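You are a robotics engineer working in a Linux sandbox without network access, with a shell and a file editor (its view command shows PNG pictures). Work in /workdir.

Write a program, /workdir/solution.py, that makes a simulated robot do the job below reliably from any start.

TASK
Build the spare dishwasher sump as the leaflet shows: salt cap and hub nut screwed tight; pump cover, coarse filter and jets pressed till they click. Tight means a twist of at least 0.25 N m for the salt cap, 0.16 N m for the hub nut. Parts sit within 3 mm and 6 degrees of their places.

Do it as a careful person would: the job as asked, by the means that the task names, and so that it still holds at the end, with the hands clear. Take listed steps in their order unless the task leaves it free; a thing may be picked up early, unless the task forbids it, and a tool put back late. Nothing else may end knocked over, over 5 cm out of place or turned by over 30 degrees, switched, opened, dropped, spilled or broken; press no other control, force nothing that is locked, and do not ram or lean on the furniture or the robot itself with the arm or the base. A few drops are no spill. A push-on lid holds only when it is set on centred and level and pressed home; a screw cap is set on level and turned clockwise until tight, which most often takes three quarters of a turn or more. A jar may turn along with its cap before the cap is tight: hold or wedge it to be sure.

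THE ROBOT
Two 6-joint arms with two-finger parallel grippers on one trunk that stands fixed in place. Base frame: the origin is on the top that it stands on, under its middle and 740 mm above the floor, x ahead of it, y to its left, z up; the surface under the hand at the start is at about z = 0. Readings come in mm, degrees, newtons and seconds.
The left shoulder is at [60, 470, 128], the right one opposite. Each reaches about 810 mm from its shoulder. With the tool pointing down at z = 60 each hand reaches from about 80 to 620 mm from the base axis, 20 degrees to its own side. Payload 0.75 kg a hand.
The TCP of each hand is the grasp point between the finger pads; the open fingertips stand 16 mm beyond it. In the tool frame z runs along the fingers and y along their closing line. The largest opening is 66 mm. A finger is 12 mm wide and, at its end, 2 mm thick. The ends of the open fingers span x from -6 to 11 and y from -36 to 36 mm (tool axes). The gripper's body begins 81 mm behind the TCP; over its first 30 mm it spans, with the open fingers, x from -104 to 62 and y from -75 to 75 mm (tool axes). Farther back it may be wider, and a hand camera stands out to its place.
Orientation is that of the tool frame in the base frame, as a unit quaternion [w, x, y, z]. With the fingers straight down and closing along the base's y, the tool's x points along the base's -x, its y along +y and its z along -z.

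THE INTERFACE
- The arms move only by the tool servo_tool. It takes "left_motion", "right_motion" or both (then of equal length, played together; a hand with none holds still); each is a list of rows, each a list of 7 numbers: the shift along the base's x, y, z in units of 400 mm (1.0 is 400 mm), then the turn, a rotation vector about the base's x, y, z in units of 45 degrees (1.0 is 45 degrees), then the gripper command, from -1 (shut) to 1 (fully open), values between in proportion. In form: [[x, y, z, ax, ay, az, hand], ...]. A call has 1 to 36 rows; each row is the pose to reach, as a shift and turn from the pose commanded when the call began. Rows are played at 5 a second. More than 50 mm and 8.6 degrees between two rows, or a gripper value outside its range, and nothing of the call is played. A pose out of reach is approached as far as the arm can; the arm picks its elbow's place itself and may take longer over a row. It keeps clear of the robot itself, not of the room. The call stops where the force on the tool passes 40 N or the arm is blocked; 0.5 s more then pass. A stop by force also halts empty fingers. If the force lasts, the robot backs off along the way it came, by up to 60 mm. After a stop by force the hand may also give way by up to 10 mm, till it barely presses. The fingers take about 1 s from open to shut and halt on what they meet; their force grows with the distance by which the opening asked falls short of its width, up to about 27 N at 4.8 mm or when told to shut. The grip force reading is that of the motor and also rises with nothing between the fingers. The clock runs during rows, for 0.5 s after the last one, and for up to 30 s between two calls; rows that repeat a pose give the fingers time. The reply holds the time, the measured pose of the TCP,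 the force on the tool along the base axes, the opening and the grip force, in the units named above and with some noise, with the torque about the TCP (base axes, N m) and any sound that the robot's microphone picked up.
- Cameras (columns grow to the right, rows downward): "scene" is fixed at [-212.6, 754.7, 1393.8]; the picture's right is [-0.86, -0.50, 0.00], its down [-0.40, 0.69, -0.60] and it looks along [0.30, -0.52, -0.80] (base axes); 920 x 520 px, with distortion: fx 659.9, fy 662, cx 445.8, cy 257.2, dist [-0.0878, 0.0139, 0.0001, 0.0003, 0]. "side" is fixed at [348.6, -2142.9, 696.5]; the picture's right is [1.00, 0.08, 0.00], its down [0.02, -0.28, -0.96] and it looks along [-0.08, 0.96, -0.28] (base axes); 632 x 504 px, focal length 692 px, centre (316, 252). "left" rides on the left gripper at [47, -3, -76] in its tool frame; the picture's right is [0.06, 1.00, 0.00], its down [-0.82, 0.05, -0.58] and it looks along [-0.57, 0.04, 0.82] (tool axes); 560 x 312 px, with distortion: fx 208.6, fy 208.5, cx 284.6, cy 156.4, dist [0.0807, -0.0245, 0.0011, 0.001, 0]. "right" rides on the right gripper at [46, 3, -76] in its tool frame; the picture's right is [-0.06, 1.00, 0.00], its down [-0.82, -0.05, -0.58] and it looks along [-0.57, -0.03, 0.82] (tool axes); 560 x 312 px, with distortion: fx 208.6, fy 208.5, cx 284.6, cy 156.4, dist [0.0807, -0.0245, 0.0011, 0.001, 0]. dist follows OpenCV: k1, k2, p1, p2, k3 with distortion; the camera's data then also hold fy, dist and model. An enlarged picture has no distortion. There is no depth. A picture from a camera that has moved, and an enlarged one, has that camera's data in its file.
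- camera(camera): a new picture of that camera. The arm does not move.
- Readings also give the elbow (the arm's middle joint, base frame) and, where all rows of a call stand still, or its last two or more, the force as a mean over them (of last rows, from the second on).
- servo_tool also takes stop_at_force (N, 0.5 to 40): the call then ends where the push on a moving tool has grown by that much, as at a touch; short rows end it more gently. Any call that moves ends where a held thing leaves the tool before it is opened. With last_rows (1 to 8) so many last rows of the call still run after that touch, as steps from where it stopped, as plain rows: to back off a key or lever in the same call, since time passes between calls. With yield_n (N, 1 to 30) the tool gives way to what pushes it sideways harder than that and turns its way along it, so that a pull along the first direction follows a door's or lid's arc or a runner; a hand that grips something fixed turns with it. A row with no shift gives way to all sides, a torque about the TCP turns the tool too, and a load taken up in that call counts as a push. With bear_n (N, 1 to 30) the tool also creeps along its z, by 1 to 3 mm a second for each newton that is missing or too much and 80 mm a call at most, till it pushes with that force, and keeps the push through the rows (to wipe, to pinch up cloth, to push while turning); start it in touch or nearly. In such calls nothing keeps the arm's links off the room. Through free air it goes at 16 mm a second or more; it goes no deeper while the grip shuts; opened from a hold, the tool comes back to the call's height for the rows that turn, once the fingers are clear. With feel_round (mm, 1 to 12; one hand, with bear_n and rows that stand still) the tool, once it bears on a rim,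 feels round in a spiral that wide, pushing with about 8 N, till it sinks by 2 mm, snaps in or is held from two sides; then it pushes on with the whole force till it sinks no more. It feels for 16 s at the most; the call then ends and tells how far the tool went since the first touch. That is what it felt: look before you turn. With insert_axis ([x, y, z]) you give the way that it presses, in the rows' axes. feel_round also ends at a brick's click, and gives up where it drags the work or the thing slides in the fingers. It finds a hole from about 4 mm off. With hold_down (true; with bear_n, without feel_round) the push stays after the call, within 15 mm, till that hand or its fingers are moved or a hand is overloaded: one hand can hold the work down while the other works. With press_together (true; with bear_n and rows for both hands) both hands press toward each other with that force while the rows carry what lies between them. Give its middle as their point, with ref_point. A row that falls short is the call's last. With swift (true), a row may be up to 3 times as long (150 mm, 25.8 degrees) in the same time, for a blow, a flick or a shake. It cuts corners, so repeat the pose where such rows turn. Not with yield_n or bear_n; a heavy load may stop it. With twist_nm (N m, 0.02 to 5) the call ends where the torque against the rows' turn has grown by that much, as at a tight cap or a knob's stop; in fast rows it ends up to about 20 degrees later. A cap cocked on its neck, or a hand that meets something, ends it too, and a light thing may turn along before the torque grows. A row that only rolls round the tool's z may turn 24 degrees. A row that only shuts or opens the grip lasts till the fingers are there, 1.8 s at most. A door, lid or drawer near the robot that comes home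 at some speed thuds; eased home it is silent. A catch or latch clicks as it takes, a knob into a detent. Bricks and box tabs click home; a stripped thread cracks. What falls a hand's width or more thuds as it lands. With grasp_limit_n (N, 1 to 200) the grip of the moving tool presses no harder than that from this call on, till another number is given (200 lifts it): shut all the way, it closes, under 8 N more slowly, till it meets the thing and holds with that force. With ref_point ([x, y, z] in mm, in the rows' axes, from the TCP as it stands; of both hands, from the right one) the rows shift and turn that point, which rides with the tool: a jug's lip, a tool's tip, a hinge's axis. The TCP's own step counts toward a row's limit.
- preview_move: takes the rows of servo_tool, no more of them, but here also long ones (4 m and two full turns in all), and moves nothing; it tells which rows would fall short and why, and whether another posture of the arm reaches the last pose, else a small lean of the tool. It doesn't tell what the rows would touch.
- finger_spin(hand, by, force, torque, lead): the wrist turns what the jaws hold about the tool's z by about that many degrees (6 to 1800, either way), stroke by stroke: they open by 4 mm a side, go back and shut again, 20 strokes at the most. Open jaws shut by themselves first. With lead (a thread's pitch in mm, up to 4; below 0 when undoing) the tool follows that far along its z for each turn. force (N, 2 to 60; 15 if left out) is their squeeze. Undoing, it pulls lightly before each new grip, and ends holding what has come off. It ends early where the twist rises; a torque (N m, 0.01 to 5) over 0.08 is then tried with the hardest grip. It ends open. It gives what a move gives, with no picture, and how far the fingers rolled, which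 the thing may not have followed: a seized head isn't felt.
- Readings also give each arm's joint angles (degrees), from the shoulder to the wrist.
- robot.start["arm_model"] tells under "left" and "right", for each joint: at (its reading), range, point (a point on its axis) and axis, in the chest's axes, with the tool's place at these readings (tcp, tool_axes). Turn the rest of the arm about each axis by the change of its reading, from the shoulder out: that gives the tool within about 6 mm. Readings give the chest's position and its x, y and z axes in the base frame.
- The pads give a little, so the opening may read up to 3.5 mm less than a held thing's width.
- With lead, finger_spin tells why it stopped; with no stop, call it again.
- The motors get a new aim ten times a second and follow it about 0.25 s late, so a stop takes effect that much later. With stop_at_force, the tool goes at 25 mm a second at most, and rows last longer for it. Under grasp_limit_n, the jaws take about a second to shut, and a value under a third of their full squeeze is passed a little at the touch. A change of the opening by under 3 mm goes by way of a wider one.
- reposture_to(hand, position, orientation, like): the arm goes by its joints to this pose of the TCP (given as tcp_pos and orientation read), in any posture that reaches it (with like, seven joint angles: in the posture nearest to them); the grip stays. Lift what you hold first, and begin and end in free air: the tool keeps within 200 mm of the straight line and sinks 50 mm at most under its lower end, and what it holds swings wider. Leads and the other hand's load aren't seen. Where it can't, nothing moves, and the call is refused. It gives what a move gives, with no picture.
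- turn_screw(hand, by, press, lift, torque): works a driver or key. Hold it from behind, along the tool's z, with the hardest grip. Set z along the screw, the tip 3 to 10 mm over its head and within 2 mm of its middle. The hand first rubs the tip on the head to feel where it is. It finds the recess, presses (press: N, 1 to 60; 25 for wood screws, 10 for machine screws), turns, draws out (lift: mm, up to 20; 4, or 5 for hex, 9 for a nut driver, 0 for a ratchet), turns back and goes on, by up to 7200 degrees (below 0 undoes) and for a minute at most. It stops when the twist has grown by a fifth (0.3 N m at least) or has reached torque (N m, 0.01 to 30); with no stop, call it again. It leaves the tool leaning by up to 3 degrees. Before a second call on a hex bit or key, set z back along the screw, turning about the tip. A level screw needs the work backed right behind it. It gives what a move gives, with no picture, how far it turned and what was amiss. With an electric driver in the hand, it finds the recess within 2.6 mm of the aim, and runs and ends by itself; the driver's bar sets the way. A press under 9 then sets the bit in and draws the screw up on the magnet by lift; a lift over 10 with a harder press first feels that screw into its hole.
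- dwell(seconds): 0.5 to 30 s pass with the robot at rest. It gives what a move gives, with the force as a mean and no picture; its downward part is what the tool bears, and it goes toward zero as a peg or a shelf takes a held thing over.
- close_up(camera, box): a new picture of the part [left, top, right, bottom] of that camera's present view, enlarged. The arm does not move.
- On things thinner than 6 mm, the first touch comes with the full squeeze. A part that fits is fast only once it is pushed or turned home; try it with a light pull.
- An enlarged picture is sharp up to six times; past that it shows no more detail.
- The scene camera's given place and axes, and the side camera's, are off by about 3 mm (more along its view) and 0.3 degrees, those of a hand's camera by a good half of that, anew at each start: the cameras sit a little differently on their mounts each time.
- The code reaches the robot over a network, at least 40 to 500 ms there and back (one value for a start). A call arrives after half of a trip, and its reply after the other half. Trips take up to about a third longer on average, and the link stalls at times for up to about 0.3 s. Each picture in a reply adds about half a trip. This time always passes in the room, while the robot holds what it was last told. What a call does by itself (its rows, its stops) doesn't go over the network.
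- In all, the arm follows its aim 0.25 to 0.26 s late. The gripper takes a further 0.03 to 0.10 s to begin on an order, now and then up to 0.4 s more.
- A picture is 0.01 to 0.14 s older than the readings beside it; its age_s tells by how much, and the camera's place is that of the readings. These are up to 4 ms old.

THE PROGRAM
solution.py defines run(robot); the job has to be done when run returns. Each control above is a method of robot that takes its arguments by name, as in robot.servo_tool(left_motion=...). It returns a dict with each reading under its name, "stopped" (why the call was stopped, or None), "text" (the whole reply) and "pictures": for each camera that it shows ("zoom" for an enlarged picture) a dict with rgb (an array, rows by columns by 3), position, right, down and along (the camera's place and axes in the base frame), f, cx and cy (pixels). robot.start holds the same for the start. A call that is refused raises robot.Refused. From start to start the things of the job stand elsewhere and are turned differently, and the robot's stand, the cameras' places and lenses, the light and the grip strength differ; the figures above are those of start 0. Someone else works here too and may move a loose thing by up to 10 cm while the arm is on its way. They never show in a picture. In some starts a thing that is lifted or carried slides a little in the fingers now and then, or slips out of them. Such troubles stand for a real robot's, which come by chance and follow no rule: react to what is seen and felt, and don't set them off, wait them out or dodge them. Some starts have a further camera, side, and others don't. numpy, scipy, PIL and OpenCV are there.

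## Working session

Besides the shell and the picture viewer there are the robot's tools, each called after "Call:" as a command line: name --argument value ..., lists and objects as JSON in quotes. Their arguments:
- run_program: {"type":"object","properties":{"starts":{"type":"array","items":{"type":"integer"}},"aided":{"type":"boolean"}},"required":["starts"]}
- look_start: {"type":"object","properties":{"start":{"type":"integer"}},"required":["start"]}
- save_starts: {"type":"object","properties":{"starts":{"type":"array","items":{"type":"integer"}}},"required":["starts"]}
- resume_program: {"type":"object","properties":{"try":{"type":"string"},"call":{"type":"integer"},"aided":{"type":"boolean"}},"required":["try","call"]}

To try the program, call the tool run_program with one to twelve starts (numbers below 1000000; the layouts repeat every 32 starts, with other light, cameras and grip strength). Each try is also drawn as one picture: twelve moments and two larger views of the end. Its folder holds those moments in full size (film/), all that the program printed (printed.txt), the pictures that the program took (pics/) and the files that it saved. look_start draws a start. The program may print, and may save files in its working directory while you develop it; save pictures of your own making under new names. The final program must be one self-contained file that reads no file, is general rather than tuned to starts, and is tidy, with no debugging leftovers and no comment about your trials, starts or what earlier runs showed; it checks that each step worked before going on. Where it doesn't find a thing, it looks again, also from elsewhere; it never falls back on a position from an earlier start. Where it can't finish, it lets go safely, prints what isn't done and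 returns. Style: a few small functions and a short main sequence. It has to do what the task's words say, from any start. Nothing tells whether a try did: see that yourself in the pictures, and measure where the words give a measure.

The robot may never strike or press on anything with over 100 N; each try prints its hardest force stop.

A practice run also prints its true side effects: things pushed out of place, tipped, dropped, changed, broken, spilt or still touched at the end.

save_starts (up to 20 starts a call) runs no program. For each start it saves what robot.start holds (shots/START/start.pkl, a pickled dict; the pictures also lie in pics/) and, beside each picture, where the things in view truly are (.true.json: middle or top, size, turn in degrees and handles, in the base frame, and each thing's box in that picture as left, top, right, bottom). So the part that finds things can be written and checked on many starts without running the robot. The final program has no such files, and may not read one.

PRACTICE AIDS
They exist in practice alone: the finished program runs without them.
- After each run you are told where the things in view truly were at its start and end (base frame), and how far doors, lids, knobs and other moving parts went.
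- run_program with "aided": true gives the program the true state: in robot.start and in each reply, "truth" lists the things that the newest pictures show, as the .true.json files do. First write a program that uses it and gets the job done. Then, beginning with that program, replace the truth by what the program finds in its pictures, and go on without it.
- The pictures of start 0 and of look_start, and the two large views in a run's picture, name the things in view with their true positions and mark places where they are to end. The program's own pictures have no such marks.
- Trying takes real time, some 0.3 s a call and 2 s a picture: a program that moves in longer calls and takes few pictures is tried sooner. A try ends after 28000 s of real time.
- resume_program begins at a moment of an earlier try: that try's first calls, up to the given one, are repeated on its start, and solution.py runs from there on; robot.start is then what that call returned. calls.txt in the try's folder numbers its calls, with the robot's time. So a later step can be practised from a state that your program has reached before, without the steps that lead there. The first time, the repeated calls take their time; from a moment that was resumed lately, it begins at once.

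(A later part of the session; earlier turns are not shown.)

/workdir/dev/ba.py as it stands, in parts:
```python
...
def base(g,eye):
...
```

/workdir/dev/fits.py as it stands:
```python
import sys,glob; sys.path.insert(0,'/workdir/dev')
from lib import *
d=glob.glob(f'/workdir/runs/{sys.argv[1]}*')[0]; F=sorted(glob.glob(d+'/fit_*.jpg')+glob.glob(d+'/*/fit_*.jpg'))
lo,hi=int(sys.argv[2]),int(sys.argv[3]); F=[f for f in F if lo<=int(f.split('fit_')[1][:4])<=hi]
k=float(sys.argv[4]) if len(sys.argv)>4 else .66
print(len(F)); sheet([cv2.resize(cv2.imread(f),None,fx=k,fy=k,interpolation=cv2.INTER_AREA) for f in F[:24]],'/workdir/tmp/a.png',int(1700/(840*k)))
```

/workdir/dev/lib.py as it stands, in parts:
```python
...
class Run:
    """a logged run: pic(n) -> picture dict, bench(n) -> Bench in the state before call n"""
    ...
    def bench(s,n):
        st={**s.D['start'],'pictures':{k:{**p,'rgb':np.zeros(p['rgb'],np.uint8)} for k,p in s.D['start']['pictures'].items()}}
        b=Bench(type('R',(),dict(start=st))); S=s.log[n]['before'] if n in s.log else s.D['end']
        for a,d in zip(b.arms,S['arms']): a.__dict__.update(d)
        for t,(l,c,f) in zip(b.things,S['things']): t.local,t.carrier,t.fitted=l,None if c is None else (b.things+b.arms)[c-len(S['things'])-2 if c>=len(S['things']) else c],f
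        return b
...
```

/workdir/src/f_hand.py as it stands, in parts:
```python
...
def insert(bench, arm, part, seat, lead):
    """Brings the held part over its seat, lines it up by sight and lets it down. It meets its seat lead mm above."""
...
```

```bash
cd /workdir; tail -n +19 runs/014_start12/say.txt | cut -c1-200; cat > dev/steps.py <<'E'
import sys; sys.path.insert(0,'/workdir/dev')
from lib import *
R=Run(sys.argv[1]); lo,hi=int(sys.argv[2]),int(sys.argv[3])
for n in range(lo,hi+1):
    l=R.log.get(n)
    if not l: continue
    extra=' | '.join(x for x in l['r']['text'].split('\n') if not x.startswith(('left_','right_','chest','clock','left joints','right joints')))
    if l['name'] in('camera','close_up'): print(n,l['name'],l['stack'][-3:-1]); continue
    b=R.bench(n+1); side='left' if 'left_motion' in l['kw'] or l['kw'].get('hand')=='left' else 'right'; a=b.arms[side=='left']
    held=[t for t in b.things if t.carrier is a]; T=inv(b.base.pose)@(held[0].pose if held else a.pose)
    row=np.array(l['kw'].get(side+'_motion',[[0]*7])[-1])
    print(n,l['stack'][-3][:6],side[0],np.round(row[:3]*400,1),'P' if held else 'T',np.round(T[:3,3],1),np.round(np.degrees(T[:2,2]),1),'F',l['r'][side+'_force'],l['r'][side+'_finger_gap'],extra[:150])
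E
python dev/steps.py 014 38 135
```

```text
[22] [-1.97 13.1   0.85  0.09 -0.05  0.47 -0.51  0.19  0.01  1.89  0.39 -2.19  0.63 -0.09 -2.41  0.12 -0.06 -0.14]
[37] [-9.77 13.53  0.64 -0.05 -0.01  0.02  0.56  0.06  0.03 -1.54 -1.79 -0.25  0.27 -1.44 -0.57  0.04  0.14  0.07]
[40] READY
[40] PLAN pump impeller 156.6190645579162 right 0
[57] gap 13.7
[62] hold pump impeller [-0.24 -0.17  0.06 -0.18 -0.31 -0.01] [0.74, 0.71]
[75] seated pump impeller [ 0.9   2.74 34.92  0.87 -0.71  0.15] 8.127829846531748 [1.4 1.4 4.6]
[79] check [0. 0. 0. 0. 0. 0.] 0
[79] PLAN pump cover 9.568736054974176 right 0
[97] gap 20.6
[101] hold pump cover [ 0.2  -0.12  0.14  0.21 -0.15  0.  ] [0.6, 0.61]
[115] seated pump cover [-0.24  0.3  -0.66  0.72 -0.01 -0.1 ] 8.92290320434362 [-3.2 -4.  26.2]
[116] press -0.7 [-3.2 -3.6 28.8] 20.6 []
[117] press -0.7 [-4.6 -4.7 31.8] 20.6 []
[118] press -0.8 [-5.6 -6.8 38.6] 20.6 []
[119] STOPPED stopped in row 2 (right hand): the force on the tool passed its limit at 45 N (the readings are from after the stop); the commanded pose is now the measured one
[119] press -0.8 [1.  1.6 0.8] 20.6 ['stops so far: 1, the hardest at 45 N', 'stopped in row 2 (right hand): the force on the tool passed its limit at 45 N (the readings are from after the stop); the 
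[123] check [-1.72 -1.2  -0.29  0.66 -0.46  0.  ] 0.7977637404651794
[123] PLAN fine filter 5.576637748923042 left 0
[144] gap 50.5
[149] hold fine filter [-0.32 -0.55 -0.6   0.56 -0.14 -0.  ] [0.62, 0.62]
[178] seated fine filter [ 0.11 -0.65 -0.37 -1.38 -0.81  0.11] 7.597903261139035 [  7.5 -14.   10.2]
[182] check [ 1.82 -0.11  0.16 -0.66 -1.35  0.  ] 0.9043416813683733
[182] PLAN flat sieve 11.214424390480918 left 0
[198] gap 58.0
[203] hold flat sieve [-1.1   0.22 -0.12  0.12  0.22  0.01] [0.57, 0.54]
[229] seated flat sieve [ 0.19 -0.64 -0.21 -0.44 -0.37  0.09] 7.994364520052372 [ 4.6 -8.8 14.5]
[233] check [ 0.96  0.58 -1.15 -1.24  0.01 -0.  ] 0.6572561807410929
[233] PLAN coarse filter 13.609036138902303 left 0
[251] gap 39.9
[257] hold coarse filter [-0.99  0.19 -0.23 -0.11 -0.7   0.  ] [0.51, 0.5]
[274] seated coarse filter [ 0.25 -0.22 43.25 -0.37 -0.25  0.  ] 8.674077090435206 [  7.6 -13.5   5.3]
[275] press -5.5 [  8.5 -16.6   3.6] 39.9 ['stops so far: 1, the hardest at 45 N']
[276] press -9.6 [  9.8 -18.5   3.4] 39.9 ['stops so far: 1, the hardest at 45 N']
[277] press -11.4 [  9.  -16.2   3. ] 39.9 ['stops so far: 1, the hardest at 45 N']
[278] press -15.7 [ 10.1 -18.    3. ] 39.9 ['stops so far: 1, the hardest at 45 N']
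[279] press -15.5 [  8.1 -14.9   3.2] 39.9 ['stops so far: 1, the hardest at 45 N']
[280] press -17.3 [  8.4 -15.8   2.7] 39.9 ['stops so far: 1, the hardest at 45 N']
[281] press -19.9 [  6.8 -15.2   3.5] 39.9 ['stops so far: 1, the hardest at 45 N']
[282] press -22.2 [  7.9 -14.    2.7] 39.9 ['stops so far: 1, the hardest at 45 N']
[283] press -25.1 [  8.1 -14.3   2.5] 39.9 ['stops so far: 1, the hardest at 45 N']
[284] press -27.7 [  8.  -14.5   1.6] 39.9 ['stops so far: 1, the hardest at 45 N']
[285] press -30.1 [  7.9 -14.7   1.9] 39.9 ['stops so far: 1, the hardest at 45 N']
[286] press -32.6 [  8.  -14.    2.3] 39.9 ['stops so far: 1, the hardest at 45 N']
[290] check [-0.09  0.22  3.01  0.6   1.41 -0.  ] 0.4979391391104237
[290] PLAN salt seal 17.644784466195286 right 0
[309] gap 54.3
[314] hold salt seal [-0.47 -0.16  0.82  0.13 -1.24  0.  ] [0.8, 0.8]
[328] seated salt seal [ 0.45  0.35 29.07  0.17 -0.3   0.05] 7.573382603921624 [3.8 2.5 3. ]
[332] check [-0.14  0.45 12.88  0.05 11.3  -0.  ] 0.9006157923197871
[332] PLAN thrust ring 2.299005100360886 right 0
[351] gap 30.5
[356] hold thrust ring [ 0.54 -0.18  0.06  0.02  2.04 -0.01] [0.79, 0.8]
[397] seated thrust ring [ 0.36  0.5  -0.84  1.   -0.52  0.15] 8.947647721814551 [ 1.2  0.8 18.1]
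[401] check [ 0.44 -0.01 -0.91 -2.75  0.38 -0.  ] 0.748987737808399
38 travel r [-0.5  0.1 95.8] T [ -78.9 -124.8  262.5] [ 7.8 12.2] F [-0.2, -1.2, -6.0] 65.7 
39 travel r [  31.7 -218.3    8.7] T [ -31.1 -345.5  275.5] [ 1.  -0.1] F [-5.8, -0.5, -6.3] 65.7 
40 travel r [ 0.8 -0.2 -5.4] T [ -29.1 -346.4  272.8] [0.3 0.2] F [-3.3, 1.0, -1.2] 65.7 
41 travel l [ 0.1 -0.5 -4.3] T [-91.  498.7 269.1] [-0.3  0. ] F [3.5, -1.6, 6.0] 66.1 
42 travel r [-163.7  192.4    0.2] T [-208.7 -160.6  270.8] [-0.3 -0.6] F [-1.6, -7.2, -4.9] 65.7 
43 travel r [   1.     1.8 -180.9] T [-207.9 -157.7   92.8] [0.2 0.6] F [0.5, 0.0, 4.9] 65.7 
44 pick r [0. 0. 0.] T [-207.9 -157.9   92.6] [0.2 0.6] F [0.4, 0.7, 4.6] 65.7 
45 close_up ['pick', 'shoot']
46 pick r [0. 0. 0.] T [-208.1 -158.    91.2] [0.3 0.7] F [2.1, 3.9, 2.8] 28.9 
47 settle r [  0.9  -0.8 -39.2] T [-206.7 -156.7   55.3] [0.  0.2] F [1.0, 1.6, 5.6] 28.9 
48 settle r [-1.  -2.  -3.3] T [-207.7 -158.8   52.1] [0. 0.] F [1.4, 1.0, 4.4] 28.9 
49 lower r [ 0.3 -0.  -2.5] T [-207.3 -158.4   49.5] [0. 0.] F [0.2, 1.5, 5.0] 28.9 
50 lower r [-0.2 -0.4 -2.5] T [-207.6 -159.1   47.1] [-0.  0.] F [0.3, 1.4, 5.2] 28.9 
51 lower r [ 0.1  0.3 -2.5] T [-207.7 -159.8   42.8] [-0.1 -0.4] F [0.0, 0.6, 4.7] 28.9 
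52 lower r [ 0.4  0.9 -2.5] T [-207.2 -158.2   40.9] [0.1 0.1] F [0.6, 0.9, 6.0] 28.9 
53 lower r [-0.3 -0.6 -2.5] T [-207.6 -158.8   38.7] [0.  0.1] F [0.1, 0.5, 4.6] 28.9 
54 lower r [ 0.1  0.  -2.5] T [-207.3 -158.1   36.3] [0.  0.1] F [0.0, 1.5, 4.7] 28.9 
55 lower r [-0.2 -0.7 -1.3] T [-207.6 -159.2   35.2] [ 0.  -0.2] F [1.4, 2.1, 3.8] 28.9 
56 pick r [0. 0. 0.] P [-209.1 -161.3    0. ] [0. 0.] F [-0.9, 0.7, 7.3] 13.7 
57 pick r [-0.4  0.1 30. ] P [-210.8 -167.6   23.2] [0.3 1.3] F [0.5, -0.6, -6.7] 13.7 
58 travel r [-0.4  0.  36.9] P [-210.3 -166.9   59.2] [0.2 1.3] F [0.7, 0.6, -6.5] 13.7 
59 travel r [171.3  78.8   0.9] P [-46.9 -74.   62.5] [-0.8  0. ] F [-6.1, -7.3, -1.6] 13.7 
60 travel r [ 1.3 -1.  -2.4] P [-45.  -75.4  60.3] [-0.3  0.4] F [-5.7, -6.5, -0.7] 13.7 
61 camera ['insert', 'shoot']
62 close_up ['insert', 'shoot']
63 settle r [ -1.1   0.3 -11.6] P [-44.2 -72.   53.1] [-0.2 -0.6] F [0.8, 1.4, 4.2] 13.7 
64 settle r [-1.9 -2.5 -4.1] P [-45.6 -73.8  49.3] [ 0.2 -0.2] F [0.8, -0.5, 3.0] 13.7 
65 settle r [-0.6 -1.1 -0.3] P [-45.4 -75.2  48.4] [-0.2  0.2] F [1.1, 1.5, 4.4] 13.7 
66 settle r [-0.5  0.1  0.6] P [-47.1 -76.1  46.6] [0.  0.4] F [2.0, 3.9, 3.5] 13.7 
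67 settle r [1.1 0.8 2.4] P [-47.4 -76.5  46.6] [0.1 0.4] F [-3.1, -3.0, -1.2] 13.7 
68 settle r [1.4 1.1 2.4] P [-46.8 -76.9  47. ] [0.6 0.2] F [-2.8, -1.9, -1.9] 13.7 
69 settle r [0.6 1.6 2. ] P [-46.5 -76.3  47.2] [0.3 0.1] F [-1.8, -2.1, -1.7] 13.7 
70 settle r [0.4 1.1 1.8] P [-45.7 -74.9  48.3] [ 0.2 -0.1] F [-2.9, -3.4, -3.7] 13.7 
71 lower r [-0.4 -0.1 -2.5] P [-45.4 -73.3  48.6] [-0.4 -0. ] F [0.8, 0.0, -0.9] 13.7 
72 lower r [-0.5 -1.6 -2.4] P [-45.9 -70.9  48. ] [-0.4 -0.6] F [4.0, 4.8, 2.3] 13.7 
73 lower r [ 0.  -0.  -2.5] P [-45.4 -72.1  47. ] [-0.5 -0.7] F [3.2, 4.0, 2.0] 13.7 
74 lower r [ 0.  -0.  -2.5] P [-45.4 -72.5  45.1] [-0.5 -0.7] F [2.3, 4.1, 2.7] 13.7 
75 lower r [ 0.  -0.  -2.5] T [-43.2 -70.9  80. ] [0.2 0.8] F [1.4, 1.4, 4.6] 13.7 
76 let_go r [-0.   0.   4.1] T [-44.1 -72.5  79.9] [-0.1  0.3] F [-0.7, -2.0, -1.4] 13.7 
77 let_go r [0. 0. 0.] T [-44.2 -72.5  80. ] [-0.1  0.3] F [-0.5, 0.1, -0.4] 22.7 
78 let_go r [-0.2  0.1 45. ] T [-43.8 -74.1 116.4] [-0.6 -0.5] F [0.5, 1.5, -6.9] 22.7 
79 close_up ['do', 'shoot']
80 travel r [ -89.2 -188.9   -0.4] T [-115.6 -265.6  128.6] [0.8 1.2] F [6.2, 5.8, 0.1] 22.7 
81 travel r [ -1.8  -6.1 -43.6] T [-118.1 -274.3   85.5] [0.1 0.3] F [0.7, -0.4, 4.0] 22.7 
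82 pick r [0. 0. 0.] T [-118.1 -274.5   85.3] [0.2 0.2] F [1.1, 0.4, 0.4] 65.9 
83 close_up ['pick', 'shoot']
84 pick r [0. 0. 0.] T [-118.1 -274.5   85.3] [0.2 0.2] F [-1.6, -2.5, 0.9] 35.9 
85 settle r [  1.9   2.8 -34.3] T [-115.6 -271.5   52.8] [0.2 0.3] F [0.9, 1.7, 5.3] 35.9 
86 settle r [-1.1  0.3 -1.8] T [-116.9 -271.5   51.3] [-0.1  0. ] F [1.1, -0.2, 4.9] 35.9 
87 lower r [ 0.2  0.3 -2.5] T [-116.7 -270.8   48.8] [-0. -0.] F [0.3, 0.2, 4.5] 35.9 
88 lower r [-0.1 -0.5 -2.5] T [-117.  -271.2   45.8] [-0.1  0.1] F [0.3, 0.0, 4.7] 35.9 
89 lower r [ 0.3 -0.1 -2.5] T [-116.4 -270.9   44. ] [-0.1  0.1] F [0.9, 0.1, 5.3] 35.9 
90 lower r [-0.3 -0.3 -2.5] T [-116.8 -271.4   41.2] [-0.1  0.1] F [0.7, 0.9, 6.6] 35.9 
91 lower r [ 0.1  0.2 -2.5] T [-117.6 -270.5   38.1] [ 0.2 -0.3] F [3.2, 1.1, 2.1] 35.9 
92 lower r [ 0.8 -0.7 -2.5] T [-116.7 -270.6   35.5] [ 0.3 -0.2] F [0.7, 0.7, 7.1] 35.9 
93 lower r [-0.  -0.5 -2.5] T [-116.5 -271.9   33.6] [-0.1 -0. ] F [0.4, 1.5, 4.3] 35.9 
94 lower r [-0.1  0.7 -2.5] T [-116.2 -271.9   30.6] [0.1 0.2] F [1.6, 0.6, 5.4] 35.9 
95 lower r [-0.5  0.7 -0.6] T [-116.9 -271.5   29.8] [-0.   0.2] F [0.1, -0.6, 4.0] 35.9 
96 pick r [0. 0. 0.] P [-119.3 -272.4   -0. ] [ 0. -0.] F [-0.7, -1.2, 1.6] 20.6 
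97 pick r [-0.3  0.3 30. ] P [-122.5 -275.4   24.6] [0.9 0.7] F [0.0, 0.3, -7.4] 20.6 
98 travel r [-0.3  0.3 35.5] P [-121.6 -275.4   59.9] [0.8 0.5] F [0.1, 1.4, -7.3] 20.6 
99 travel r [ 90.8 191.9   0.4] P [-45.8 -75.7  60.7] [ 0.2 -0.2] F [-6.1, -7.7, -2.0] 20.6 
100 camera ['insert', 'shoot']
101 close_up ['insert', 'shoot']
102 settle r [ -0.5   1.2 -11.3] P [-43.9 -72.1  53.2] [-0.4 -0.5] F [1.0, 1.2, 4.5] 20.6 
103 settle r [-2.1 -2.5 -4.2] P [-46.2 -74.4  48.8] [ 0.1 -0.1] F [-0.2, 0.1, 2.8] 20.6 
104 settle r [ 0.1 -0.6  0.2] P [-46.2 -75.   48.4] [-0. -0.] F [-0.4, 0.8, 2.3] 20.6 
105 lower r [ 0.2 -0.  -2.5] P [-46.3 -75.1  47.9] [-0. -0.] F [1.4, 2.0, 4.5] 20.6 
106 lower r [ 0.3  0.1 -2.5] P [-46.5 -75.6  43.1] [0.2 0.5] F [0.8, 0.1, 3.6] 20.6 
107 lower r [ 0.5  0.3 -2.5] P [-45.3 -74.8  42. ] [-0.2  0.2] F [1.0, 1.0, 3.9] 20.6 
108 lower r [-0.6 -0.2 -2.5] P [-45.9 -73.4  38.9] [-0.3 -0.2] F [0.8, 1.3, 4.5] 20.6 
109 lower r [-0.1 -1.4 -2.5] P [-46.6 -75.3  36.1] [ 0.2 -0.2] F [0.4, 1.5, 3.3] 20.6 
110 lower r [ 0.  -0.  -2.5] P [-46.5 -75.4  34.1] [ 0.3 -0.3] F [1.6, 2.5, 4.8] 20.6 
111 lower r [ 0.  -0.  -2.5] P [-46.4 -75.   32.8] [ 0.2 -0.3] F [0.6, 1.5, 6.3] 20.6 
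112 lower r [ 0.  -0.  -2.5] P [-46.4 -74.6  31.6] [ 0.2 -0.5] F [-0.4, 0.4, 11.1] 20.6 heard: snap
113 lower r [ 0.  -0.  -2.5] P [-46.4 -74.6  31.6] [ 0.2 -0.5] F [-0.2, 1.2, 18.6] 20.6 
114 lower r [ 0.  -0.  -2.5] P [-46.4 -74.6  31.6] [ 0.2 -0.5] F [-1.4, -1.5, 21.5] 20.6 
115 lower r [ 0.  -0.  -2.5] P [-46.3 -74.3  31.3] [ 0.  -0.7] F [-3.2, -4.0, 26.2] 20.6 
116 press r [ 0.  -0.  -2.5] P [-45.9 -74.   30.6] [-0.1 -0.9] F [-3.2, -3.6, 28.8] 20.6 
117 press r [ 0.  -0.  -2.5] P [-46.  -73.9  30.6] [-0.1 -0.9] F [-4.6, -4.7, 31.8] 20.6 
118 press r [ 0.  -0.  -2.5] P [-45.9 -73.9  30.5] [-0.2 -1. ] F [-5.6, -6.8, 38.6] 20.6 
119 press r [ 0.  -0.  -2.5] T [-44.9 -72.4  59.8] [-0.1  1. ] F [1.0, 1.6, 0.8] 20.6 stops so far: 1, the hardest at 45 N | stopped in row 2 (right hand): the force on the tool passed its limit at 45 N (the readings are from after the 
120 let_go r [-0.1  0.   9.5] T [-46.6 -74.7  61.8] [-0.7  0.1] F [1.6, 2.1, -7.2] 20.6 heard: pop | stops so far: 1, the hardest at 45 N
121 let_go r [0. 0. 0.] T [-46.8 -74.6  62. ] [-0.8  0.1] F [0.5, 0.8, 0.0] 30.6 stops so far: 1, the hardest at 45 N
122 let_go r [-0.3  0.1 45. ] T [-46.7 -73.7 105.4] [-0.5 -0. ] F [0.7, -0.1, -6.4] 30.6 stops so far: 1, the hardest at 45 N
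123 close_up ['do', 'shoot']
124 travel r [ -0.3  -0.3 164.1] T [-44.9 -71.1 276.3] [-0.1  1. ] F [-5.8, -6.2, -6.4] 30.6 stops so far: 1, the hardest at 45 N
125 travel r [  -6.8 -268.8   -6.8] T [ -24.6 -341.3  274.3] [ 0.3 -0.2] F [7.2, 1.4, 4.4] 30.6 stops so far: 1, the hardest at 45 N
126 travel r [-6.  -3.7 -4.3] T [ -31.8 -347.4  271. ] [-0.1 -0.2] F [7.2, 0.9, 5.3] 30.6 stops so far: 1, the hardest at 45 N
127 travel l [ -76.  -266.3    0.9] T [-147.   232.9  265.2] [-0.1 -0.1] F [-4.0, 8.5, -7.1] 66.1 stops so far: 1, the hardest at 45 N
128 travel l [  -0.9   -3.4 -158.2] T [-148.   229.1  111.3] [-0.  -0.3] F [1.5, -1.3, 5.4] 66.1 stops so far: 1, the hardest at 45 N
129 pick l [0. 0. 0.] T [-148.1  229.3  111. ] [-0.1 -0.2] F [0.3, -1.2, 4.5] 66.1 stops so far: 1, the hardest at 45 N
130 close_up ['pick', 'shoot']
131 pick l [0. 0. 0.] T [-148.1  229.2  110.4] [-0.1 -0.2] F [0.3, -0.1, 4.1] 66.1 stops so far: 1, the hardest at 45 N
132 settle l [  2.1  -1.3 -36.4] T [-146.6  228.2   75.8] [ 0.1 -0.3] F [0.7, -1.5, 5.4] 66.1 stops so far: 1, the hardest at 45 N
133 settle l [ 1.   0.1 -1.8] T [-145.3  228.3   73.8] [-0.  -0.1] F [0.3, -0.4, 4.6] 66.1 stops so far: 1, the hardest at 45 N
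134 lower l [-0.3  0.1 -2.5] T [-145.   229.1   69.8] [0.1 0.4] F [-1.2, 2.3, 1.8] 66.1 stops so far: 1, the hardest at 45 N
135 lower l [-0.8 -0.7 -2.5] T [-145.4  228.    67.9] [ 0.2 -0. ] F [1.3, -3.0, 2.8] 66.1 stops so far: 1, the hardest at 45 N
```

View /workdir/runs/014_start12/film.png

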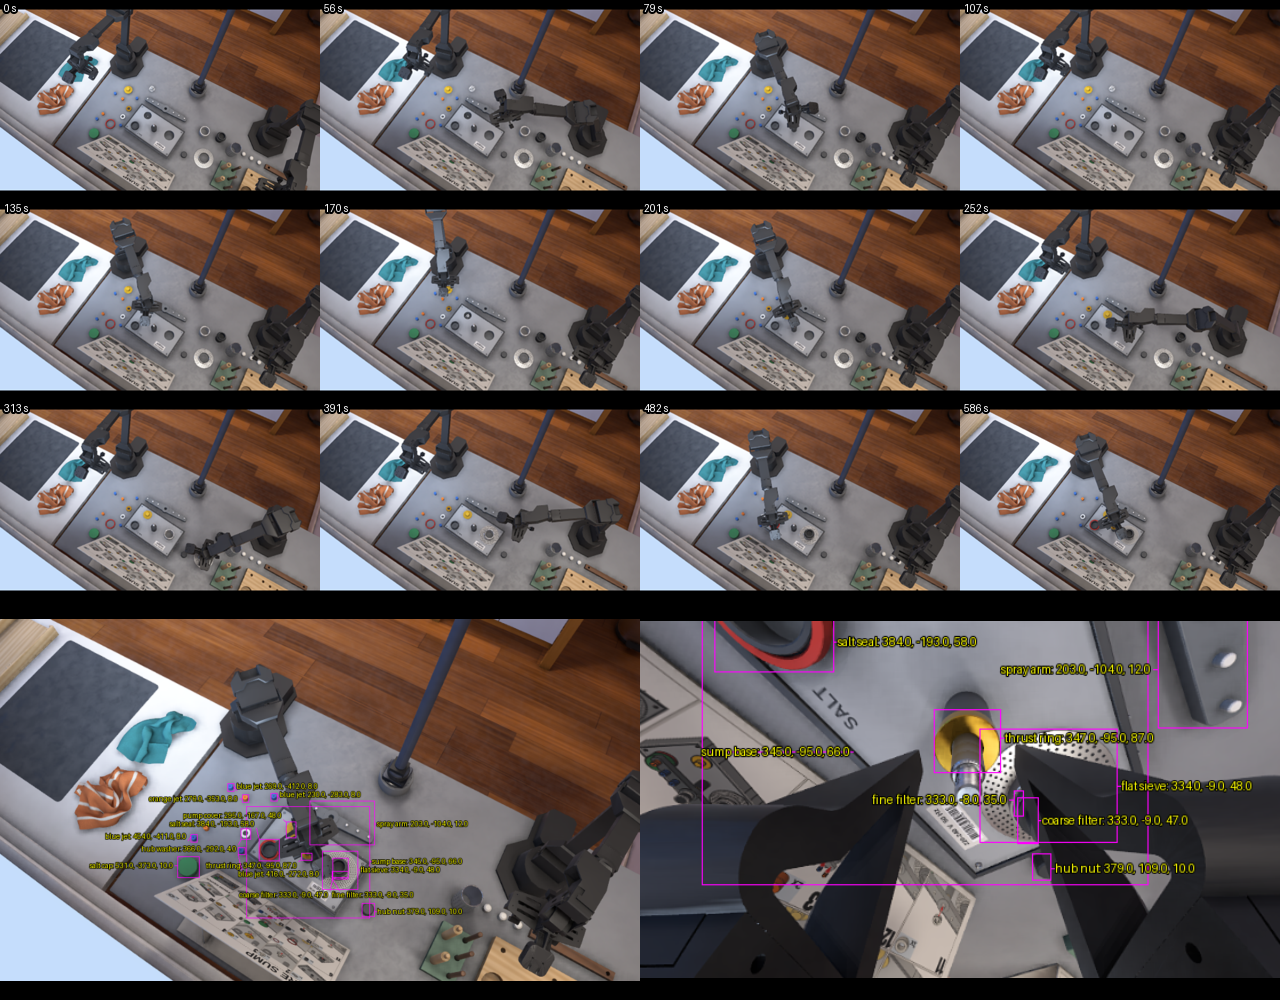

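```bash
cd /workdir && sed -i "s/'left joints','right joints'))/'left joints','right joints','stops so far'))/" dev/steps.py && python dev/steps.py 014 145 181;  python dev/steps.py 014 258 290; python dev/steps.py 014 357 400 | cut -c1-110
```

```text
145 travel l [ 0.3  0.4 41.8] P [-148.1  236.6   60.3] [ 0.8 -1.5] F [0.4, -0.4, -6.3] 50.5 
146 travel l [ 113.8 -160.3    0.6] P [-17.7  80.3  63.9] [-0.5  0.9] F [-10.2, 18.6, -5.1] 50.5 
147 travel l [-1.5  4.  -4. ] P [-20.2  83.7  57.4] [0.2 0.2] F [-0.3, 0.9, -0.9] 50.5 
148 camera ['insert', 'shoot']
149 close_up ['insert', 'shoot']
150 settle l [-2.2 -0.2 -8.8] P [-20.3  84.9  51.2] [ 0.  -0.2] F [4.7, -8.5, 3.6] 50.5 
151 settle l [ 0.4  0.3 -2.2] P [-20.3  84.7  47.8] [ 0.  -0.2] F [6.2, -10.4, 4.6] 50.5 
152 settle l [0.4 0.5 1.2] P [-20.9  85.6  46. ] [ 0.1 -0.3] F [7.6, -14.3, 2.8] 50.5 
153 settle l [ 0.8 -0.4  3. ] P [-20.6  85.6  46. ] [ 0.3 -0.1] F [1.0, -3.6, -1.0] 50.5 
154 settle l [ 0.3 -0.5  3. ] P [-20.3  85.3  46.2] [ 0.3 -0.1] F [3.0, -4.9, -1.2] 50.5 
155 settle l [-0.  -0.2  2.8] P [-18.7  85.7  48.6] [-0.2 -0.2] F [8.1, -15.1, 0.4] 50.5 
156 settle l [-1.1 -0.4  0.3] P [-19.7  85.   48.9] [-0.1  0.1] F [5.7, -11.5, 0.0] 50.5 
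157 lower l [-0.2 -0.  -2.5] P [-20.1  85.   44.2] [0. 0.] F [13.2, -23.4, 1.6] 50.5 
158 lower l [ 0.1 -0.  -2.5] P [-20.1  84.4  43.1] [-0.   0.2] F [11.6, -21.0, 2.7] 50.5 
159 lower l [ 0.2  0.5 -2.5] P [-20.2  84.6  43.3] [0. 0.] F [6.0, -12.3, -1.2] 50.5 
160 lower l [ 0.3  0.4 -2.5] P [-20.7  85.7  39. ] [ 0.1 -0.1] F [8.3, -15.9, 0.1] 50.5 
161 lower l [ 0.6 -0.7 -2.5] P [-20.5  84.8  37.1] [-0.1  0.1] F [11.9, -19.4, 1.4] 50.5 
162 lower l [-0.  -0.  -2.5] P [-20.2  84.3  36.4] [-0.2  0.2] F [8.3, -16.5, 1.8] 50.5 
163 lower l [-0.  -0.  -2.5] P [-19.9  83.7  35.2] [-0.2  0.4] F [7.6, -15.5, 2.0] 50.5 
164 lower l [-0.  -0.  -2.5] P [-20.1  84.4  32.7] [-0.3  0.3] F [9.0, -14.9, 2.0] 50.5 
165 lower l [-0.  -0.  -2.5] P [-19.7  83.9  31.3] [-0.3  0.4] F [6.5, -14.3, 2.3] 50.5 
166 lower l [-0.  -0.  -2.5] P [-20.3  84.6  28.1] [-0.3  0.3] F [4.9, -10.6, 1.3] 50.5 
167 lower l [-0.  -0.  -2.5] P [-19.9  84.3  27. ] [-0.3  0.4] F [7.0, -14.1, 2.0] 50.5 
168 lower l [-0.  -0.  -2.5] P [-20.4  84.6  23.9] [-0.2  0.4] F [8.5, -16.4, 1.8] 50.5 
169 lower l [-0.  -0.  -2.5] P [-20.4  84.3  22.5] [-0.3  0.4] F [6.3, -13.8, 0.9] 50.5 
170 lower l [-0.  -0.  -2.5] P [-19.9  84.1  21.6] [-0.5  0.6] F [6.7, -11.1, 2.3] 50.5 
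171 lower l [-0.  -0.  -2.5] P [-20.1  84.4  18.6] [-0.5  0.6] F [5.9, -11.5, 2.0] 50.5 
172 lower l [-0.  -0.  -2.5] P [-20.3  84.4  15.6] [-0.5  0.6] F [6.3, -13.1, 2.7] 50.5 
173 lower l [-0.  -0.  -2.5] P [-20.1  84.   15.1] [-0.4  0.7] F [4.9, -10.6, 3.7] 50.5 
174 lower l [-0.  -0.  -2.5] P [-20.1  84.6  12.6] [-0.4  0.7] F [2.2, -4.9, 1.0] 50.5 
175 lower l [-0.  -0.  -2.5] P [-19.7  83.9  11.7] [-0.6  0.9] F [4.7, -8.2, 3.0] 50.5 
176 lower l [-0.  -0.  -2.5] P [-19.7  84.    9.8] [-0.6  0.9] F [6.1, -12.1, 5.9] 50.5 
177 lower l [-0.  -0.  -2.5] P [-19.2  83.4   9.6] [-0.7  1.1] F [7.5, -14.2, 9.2] 50.5 
178 lower l [-0.  -0.  -2.5] T [-19.1  82.6  61.1] [ 1.7 -0.9] F [7.5, -14.0, 10.2] 50.5 
179 let_go l [0.  0.  3.8] T [-19.1  82.6  61.2] [ 1.7 -0.9] F [-0.1, -0.1, 0.9] 50.5 
180 let_go l [0. 0. 0.] T [-20.3  84.   61.2] [ 1.4 -0.5] F [-5.7, 9.3, -1.6] 59.2 
181 let_go l [ 0.1  0.3 45. ] T [-20.   84.3  97.2] [1.  0.3] F [-5.7, 8.3, -4.3] 59.2 
258 settle l [-2.1  1.3  3.3] P [-21.8  85.4  69.5] [-0.1  0.5] F [12.0, -22.6, 4.3] 39.9 
259 settle l [ 1.8 -1.3 -0.5] P [-21.4  84.6  77.8] [-0.4  0.8] F [-7.6, 14.2, -6.3] 39.9 
260 settle l [ 1.8 -0.8 -8.8] P [-18.8  84.4  73.8] [-0.4  0.1] F [-4.1, 7.1, -2.0] 39.9 
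261 settle l [-0.7  0.5 -4.8] P [-19.6  83.9  67.9] [-0.2  0.1] F [-1.2, 1.3, 0.0] 39.9 
262 settle l [-0.1  1.   1.1] P [-21.2  85.7  69.3] [ 0.3 -0.4] F [-10.4, 19.1, -5.5] 39.9 
263 settle l [ 0.8 -0.4 -0.3] P [-20.7  84.9  68.7] [ 0.1 -0.2] F [-4.9, 9.2, -2.1] 39.9 
264 settle l [0.6 0.2 0.3] P [-19.8  84.2  68.7] [0.  0.1] F [3.1, -6.3, 4.0] 39.9 
265 settle l [-0.2  0.7  0.3] P [-20.5  85.4  64.4] [ 0.2 -0.3] F [7.6, -15.0, 3.6] 39.9 
266 settle l [ 0.2 -0.1  4.6] P [-20.6  85.6  64.6] [ 0.2 -0.3] F [-4.6, 8.5, -6.9] 39.9 
267 settle l [ 0.3 -0.3  4.4] P [-20.5  85.8  65.7] [ 0.3 -0.3] F [0.2, -1.5, -3.6] 39.9 
268 lower l [ 0.2 -0.4 -2.5] P [-19.1  83.7  62.6] [-0.1  0.1] F [13.0, -23.2, 3.7] 39.9 
269 lower l [-0.6  1.3 -2.5] P [-19.6  84.6  60.3] [-0.1  0.1] F [12.7, -23.1, 3.7] 39.9 
270 lower l [-0.2  0.3 -2.5] P [-20.   85.1  58.3] [0.  0.1] F [12.6, -23.2, 2.7] 39.9 
271 lower l [-0.  -0.2 -2.5] P [-20.   85.3  56.9] [-0.1  0.1] F [12.7, -22.3, 3.5] 39.9 
272 lower l [ 0.1 -0.4 -2.5] P [-20.4  85.9  57.7] [-0.  -0.1] F [-2.6, 4.5, -5.4] 39.9 
273 lower l [ 0.  -0.  -2.5] P [-19.8  85.   57.4] [-0.2  0.2] F [7.9, -15.3, 4.5] 39.9 
274 lower l [-0.  -0.  -2.5] P [-19.4  84.4  57.3] [-0.3  0.3] F [7.6, -13.5, 5.3] 39.9 
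275 press l [-0.  -0.  -2.5] P [-20.5  85.5  51.8] [-0.1  0.1] F [8.5, -16.6, 3.6] 39.9 
276 press l [-0.  -0.  -2.5] P [-20.8  85.7  47.7] [0.  0.1] F [9.8, -18.5, 3.4] 39.9 
277 press l [-0.  -0.  -2.5] P [-20.4  85.2  45.9] [-0.1  0.1] F [9.0, -16.2, 3.0] 39.9 
278 press l [-0.  -0.  -2.5] P [-21.2  86.6  41.6] [-0.  -0.2] F [10.1, -18.0, 3.0] 39.9 
279 press l [-0.  -0.  -2.5] P [-20.3  85.6  41.8] [-0.1  0.1] F [8.1, -14.9, 3.2] 39.9 
280 press l [-0.  -0.  -2.5] P [-20.4  85.5  40. ] [-0.2  0.1] F [8.4, -15.8, 2.7] 39.9 
281 press l [-0.  -0.  -2.5] P [-20.5  85.2  37.4] [-0.2  0.2] F [6.8, -15.2, 3.5] 39.9 
282 press l [-0.  -0.  -2.5] P [-20.3  85.5  35.1] [-0.2  0.2] F [7.9, -14.0, 2.7] 39.9 
283 press l [-0.  -0.  -2.5] P [-20.6  85.6  32.2] [-0.2  0.2] F [8.1, -14.3, 2.5] 39.9 
284 press l [-0.  -0.  -2.5] P [-20.6  85.9  29.6] [-0.2  0.2] F [8.0, -14.5, 1.6] 39.9 
285 press l [-0.  -0.  -2.5] P [-20.5  86.1  27.2] [-0.2  0.2] F [7.9, -14.7, 1.9] 39.9 
286 press l [-0.  -0.  -2.5] T [-24.2  88.7  91.5] [ 0.6 -0.3] F [8.0, -14.0, 2.3] 39.9 
287 let_go l [ 0.   0.1 19.3] T [-24.4  88.9 107.2] [ 0.4 -0. ] F [-3.9, 5.4, -5.7] 39.9 
288 let_go l [0. 0. 0.] T [-23.9  88.3 108.3] [ 0.4 -0.3] F [-3.9, 6.0, -4.4] 48.0 
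289 let_go l [-0.   0.1 45. ] T [-24.1  88.2 161.3] [ 0.9 -1.3] F [-8.8, 14.7, -5.1] 48.0 
290 close_up ['do', 'shoot']
357 settle r [ -2.4  -0.2 -11.6] P [  1.    1.3 132.9] [0.4 1. ] F [10.5, 13.8, 2.5] 30.5 
358 settle r [-1.3 -1.6  9.1] P [ -0.1   1.4 142.8] [-0.2 -0.3] F [10.4, 13.5, 1.9] 30.5 
359 settle r [ 0.  -1.3 -0.8] P [ -0.9  -0.2 142.1] [0.2 0.1] F [3.0, 4.6, -3.1] 30.5 
360 settle r [ 0.9  0.1 -0.1] P [ -1.2   0.1 142.3] [ 0.1 -0.1] F [5.1, 6.7, 0.5] 30.5 
361 settle r [ 1.1 -0.2 -0.3] P [ -0.6  -0.3 142.5] [0.  0.1] F [1.6, 2.1, -3.7] 30.5 
362 settle r [ 0.6  0.2 -0.5] P [ -0.7  -0.  142.7] [0.  0.1] F [-1.5, -2.0, -3.7] 30.5 
363 settle r [ 0.7 -0.1 -0.7] P [  1.4   0.2 143.1] [-0.2 -0.3] F [4.5, 5.5, 1.6] 30.5 
364 settle r [-1.3  0.  -1. ] P [  1.9   0.2 143. ] [-0.3 -0.4] F [5.8, 7.0, 0.8] 30.5 
365 settle r [-1.8  0.  -0.9] P [  0.2   0.  143. ] [-0.2 -0.2] F [4.8, 5.9, -0.4] 30.5 
366 lower r [-0.2  0.  -2.5] P [  0.2  -0.4 142.4] [-0.2 -0. ] F [5.4, 7.1, 1.9] 30.5 
367 lower r [-0.1  0.4 -2.5] P [ -0.4  -0.3 141.4] [-0.2 -0. ] F [5.5, 6.6, 2.6] 30.5 
368 lower r [ 0.4  0.2 -2.5] P [ -2.1   0.1 138.4] [ 0.3 -0.3] F [1.5, 1.5, 1.0] 30.5 
369 lower r [ 2.  -0.1 -2.5] P [ -1.2  -0.1 138.5] [ 0.3 -0.3] F [-0.3, -1.6, 0.7] 30.5 
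370 lower r [ 0.   0.  -2.5] P [ -0.8   0.6 137.2] [ 0.  -0.5] F [1.5, 1.9, 4.4] 30.5 
371 lower r [ 0.   0.  -2.5] P [ -0.4   0.  135.4] [ 0.1 -0.4] F [-0.4, 0.3, 2.5] 30.5 
372 lower r [ 0.   0.  -2.5] P [  0.3   0.8 133.1] [-0.  -0.4] F [1.2, 0.5, 2.5] 30.5 
373 lower r [ 0.   0.  -2.5] P [  0.2   0.4 131.8] [ 0.  -0.3] F [1.1, 1.2, 3.9] 30.5 
374 lower r [ 0.   0.  -2.5] P [  0.2   0.4 129.4] [-0.  -0.4] F [1.7, 1.6, 3.8] 30.5 
375 lower r [ 0.   0.  -2.5] P [  0.1   0.1 126.4] [ 0.  -0.3] F [1.3, 0.7, 4.0] 30.5 
376 lower r [ 0.   0.  -2.5] P [ -0.1  -0.  124.4] [ 0.  -0.3] F [1.2, 1.9, 4.1] 30.5 
377 lower r [ 0.   0.  -2.5] P [  0.1   0.4 121.7] [ 0.  -0.3] F [1.5, 1.1, 4.3] 30.5 
378 lower r [ 0.   0.  -2.5] P [  0.3   0.1 119.2] [ 0.  -0.3] F [0.9, 1.2, 4.5] 30.5 
379 lower r [ 0.   0.  -2.5] P [  0.1   0.  116.8] [-0.  -0.4] F [1.8, 1.5, 3.8] 30.5 
380 lower r [ 0.   0.  -2.5] P [ -0.2  -0.1 114.6] [ 0.  -0.3] F [0.9, 0.9, 4.5] 30.5 
381 lower r [ 0.   0.  -2.5] P [ -0.1  -0.2 111.2] [ 0.  -0.3] F [1.7, 3.0, 3.4] 30.5 
382 lower r [ 0.   0.  -2.5] P [ -0.2  -0.1 109.1] [-0.  -0.5] F [0.7, 2.2, 3.8] 30.5 
383 lower r [ 0.   0.  -2.5] P [  0.1  -0.  107. ] [-0.  -0.5] F [0.4, 0.8, 4.1] 30.5 
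384 lower r [ 0.   0.  -2.5] P [ -0.    0.1 104.7] [ 0.  -0.3] F [0.7, 0.8, 3.8] 30.5 
385 lower r [ 0.   0.  -2.5] P [ -0.    0.1 101.4] [ 0.  -0.3] F [1.3, 1.8, 4.2] 30.5 
386 lower r [ 0.   0.  -2.5] P [ 0.1  0.  99. ] [ 0.  -0.3] F [1.2, 1.0, 4.4] 30.5 
387 lower r [ 0.   0.  -2.5] P [-0.  -0.1 96.7] [ 0.  -0.3] F [1.8, 1.1, 4.2] 30.5 
388 lower r [ 0.   0.  -2.5] P [-0.1 -0.1 94.7] [-0.  -0.5] F [1.6, 1.6, 4.5] 30.5 
389 lower r [ 0.   0.  -2.5] P [ 0.  -0.1 91.8] [ 0.  -0.3] F [0.9, 1.8, 4.2] 30.5 
390 lower r [ 0.   0.  -2.5] P [-0.3 -0.3 89.7] [ 0.  -0.5] F [1.7, 1.9, 4.2] 30.5 
391 lower r [ 0.   0.  -2.5] P [-0.  -0.1 87.2] [-0.1 -0.4] F [1.2, 1.5, 4.6] 30.5 
392 lower r [ 0.   0.  -2.5] P [ 0.  -0.2 84.5] [-0.1 -0.4] F [1.3, 2.0, 4.3] 30.5 
393 lower r [ 0.   0.  -2.5] P [-0.2 -0.  82. ] [ 0.  -0.3] F [0.5, 0.6, 4.3] 30.5 
394 lower r [ 0.   0.  -2.5] P [ 0.2  0.5 81.5] [-0.1 -0.4] F [1.1, 1.6, 8.3] 30.5 
395 lower r [ 0.   0.  -2.5] P [ 0.4  0.8 81.2] [-0.2 -0.6] F [2.6, 3.4, 14.5] 30.5 
396 lower r [ 0.   0.  -2.5] P [ 0.4  0.9 81.2] [-0.3 -0.8] F [3.1, 2.8, 16.4] 30.5 
397 lower r [ 0.   0.  -2.5] T [ 1.2  2.4 98.3] [1.4 2.6] F [1.2, 0.8, 18.1] 30.5 
398 let_go r [-0.  -0.   4.5] T [ 1.1  2.5 98.3] [1.4 2.6] F [-0.9, -2.1, 11.1] 30.5 
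399 let_go r [0. 0. 0.] T [ 1.   2.5 98.5] [1.4 2.6] F [-3.7, -5.2, -1.8] 39.8 
400 let_go r [-0.2 -0.1 45. ] T [ -0.5   0.3 122.6] [0.1 0.5] F [-1.1, -1.4, -5.6] 39.8 
```

```bash
cd /workdir && python dev/fits.py 014 41 401 0.5
```

```text
42
```

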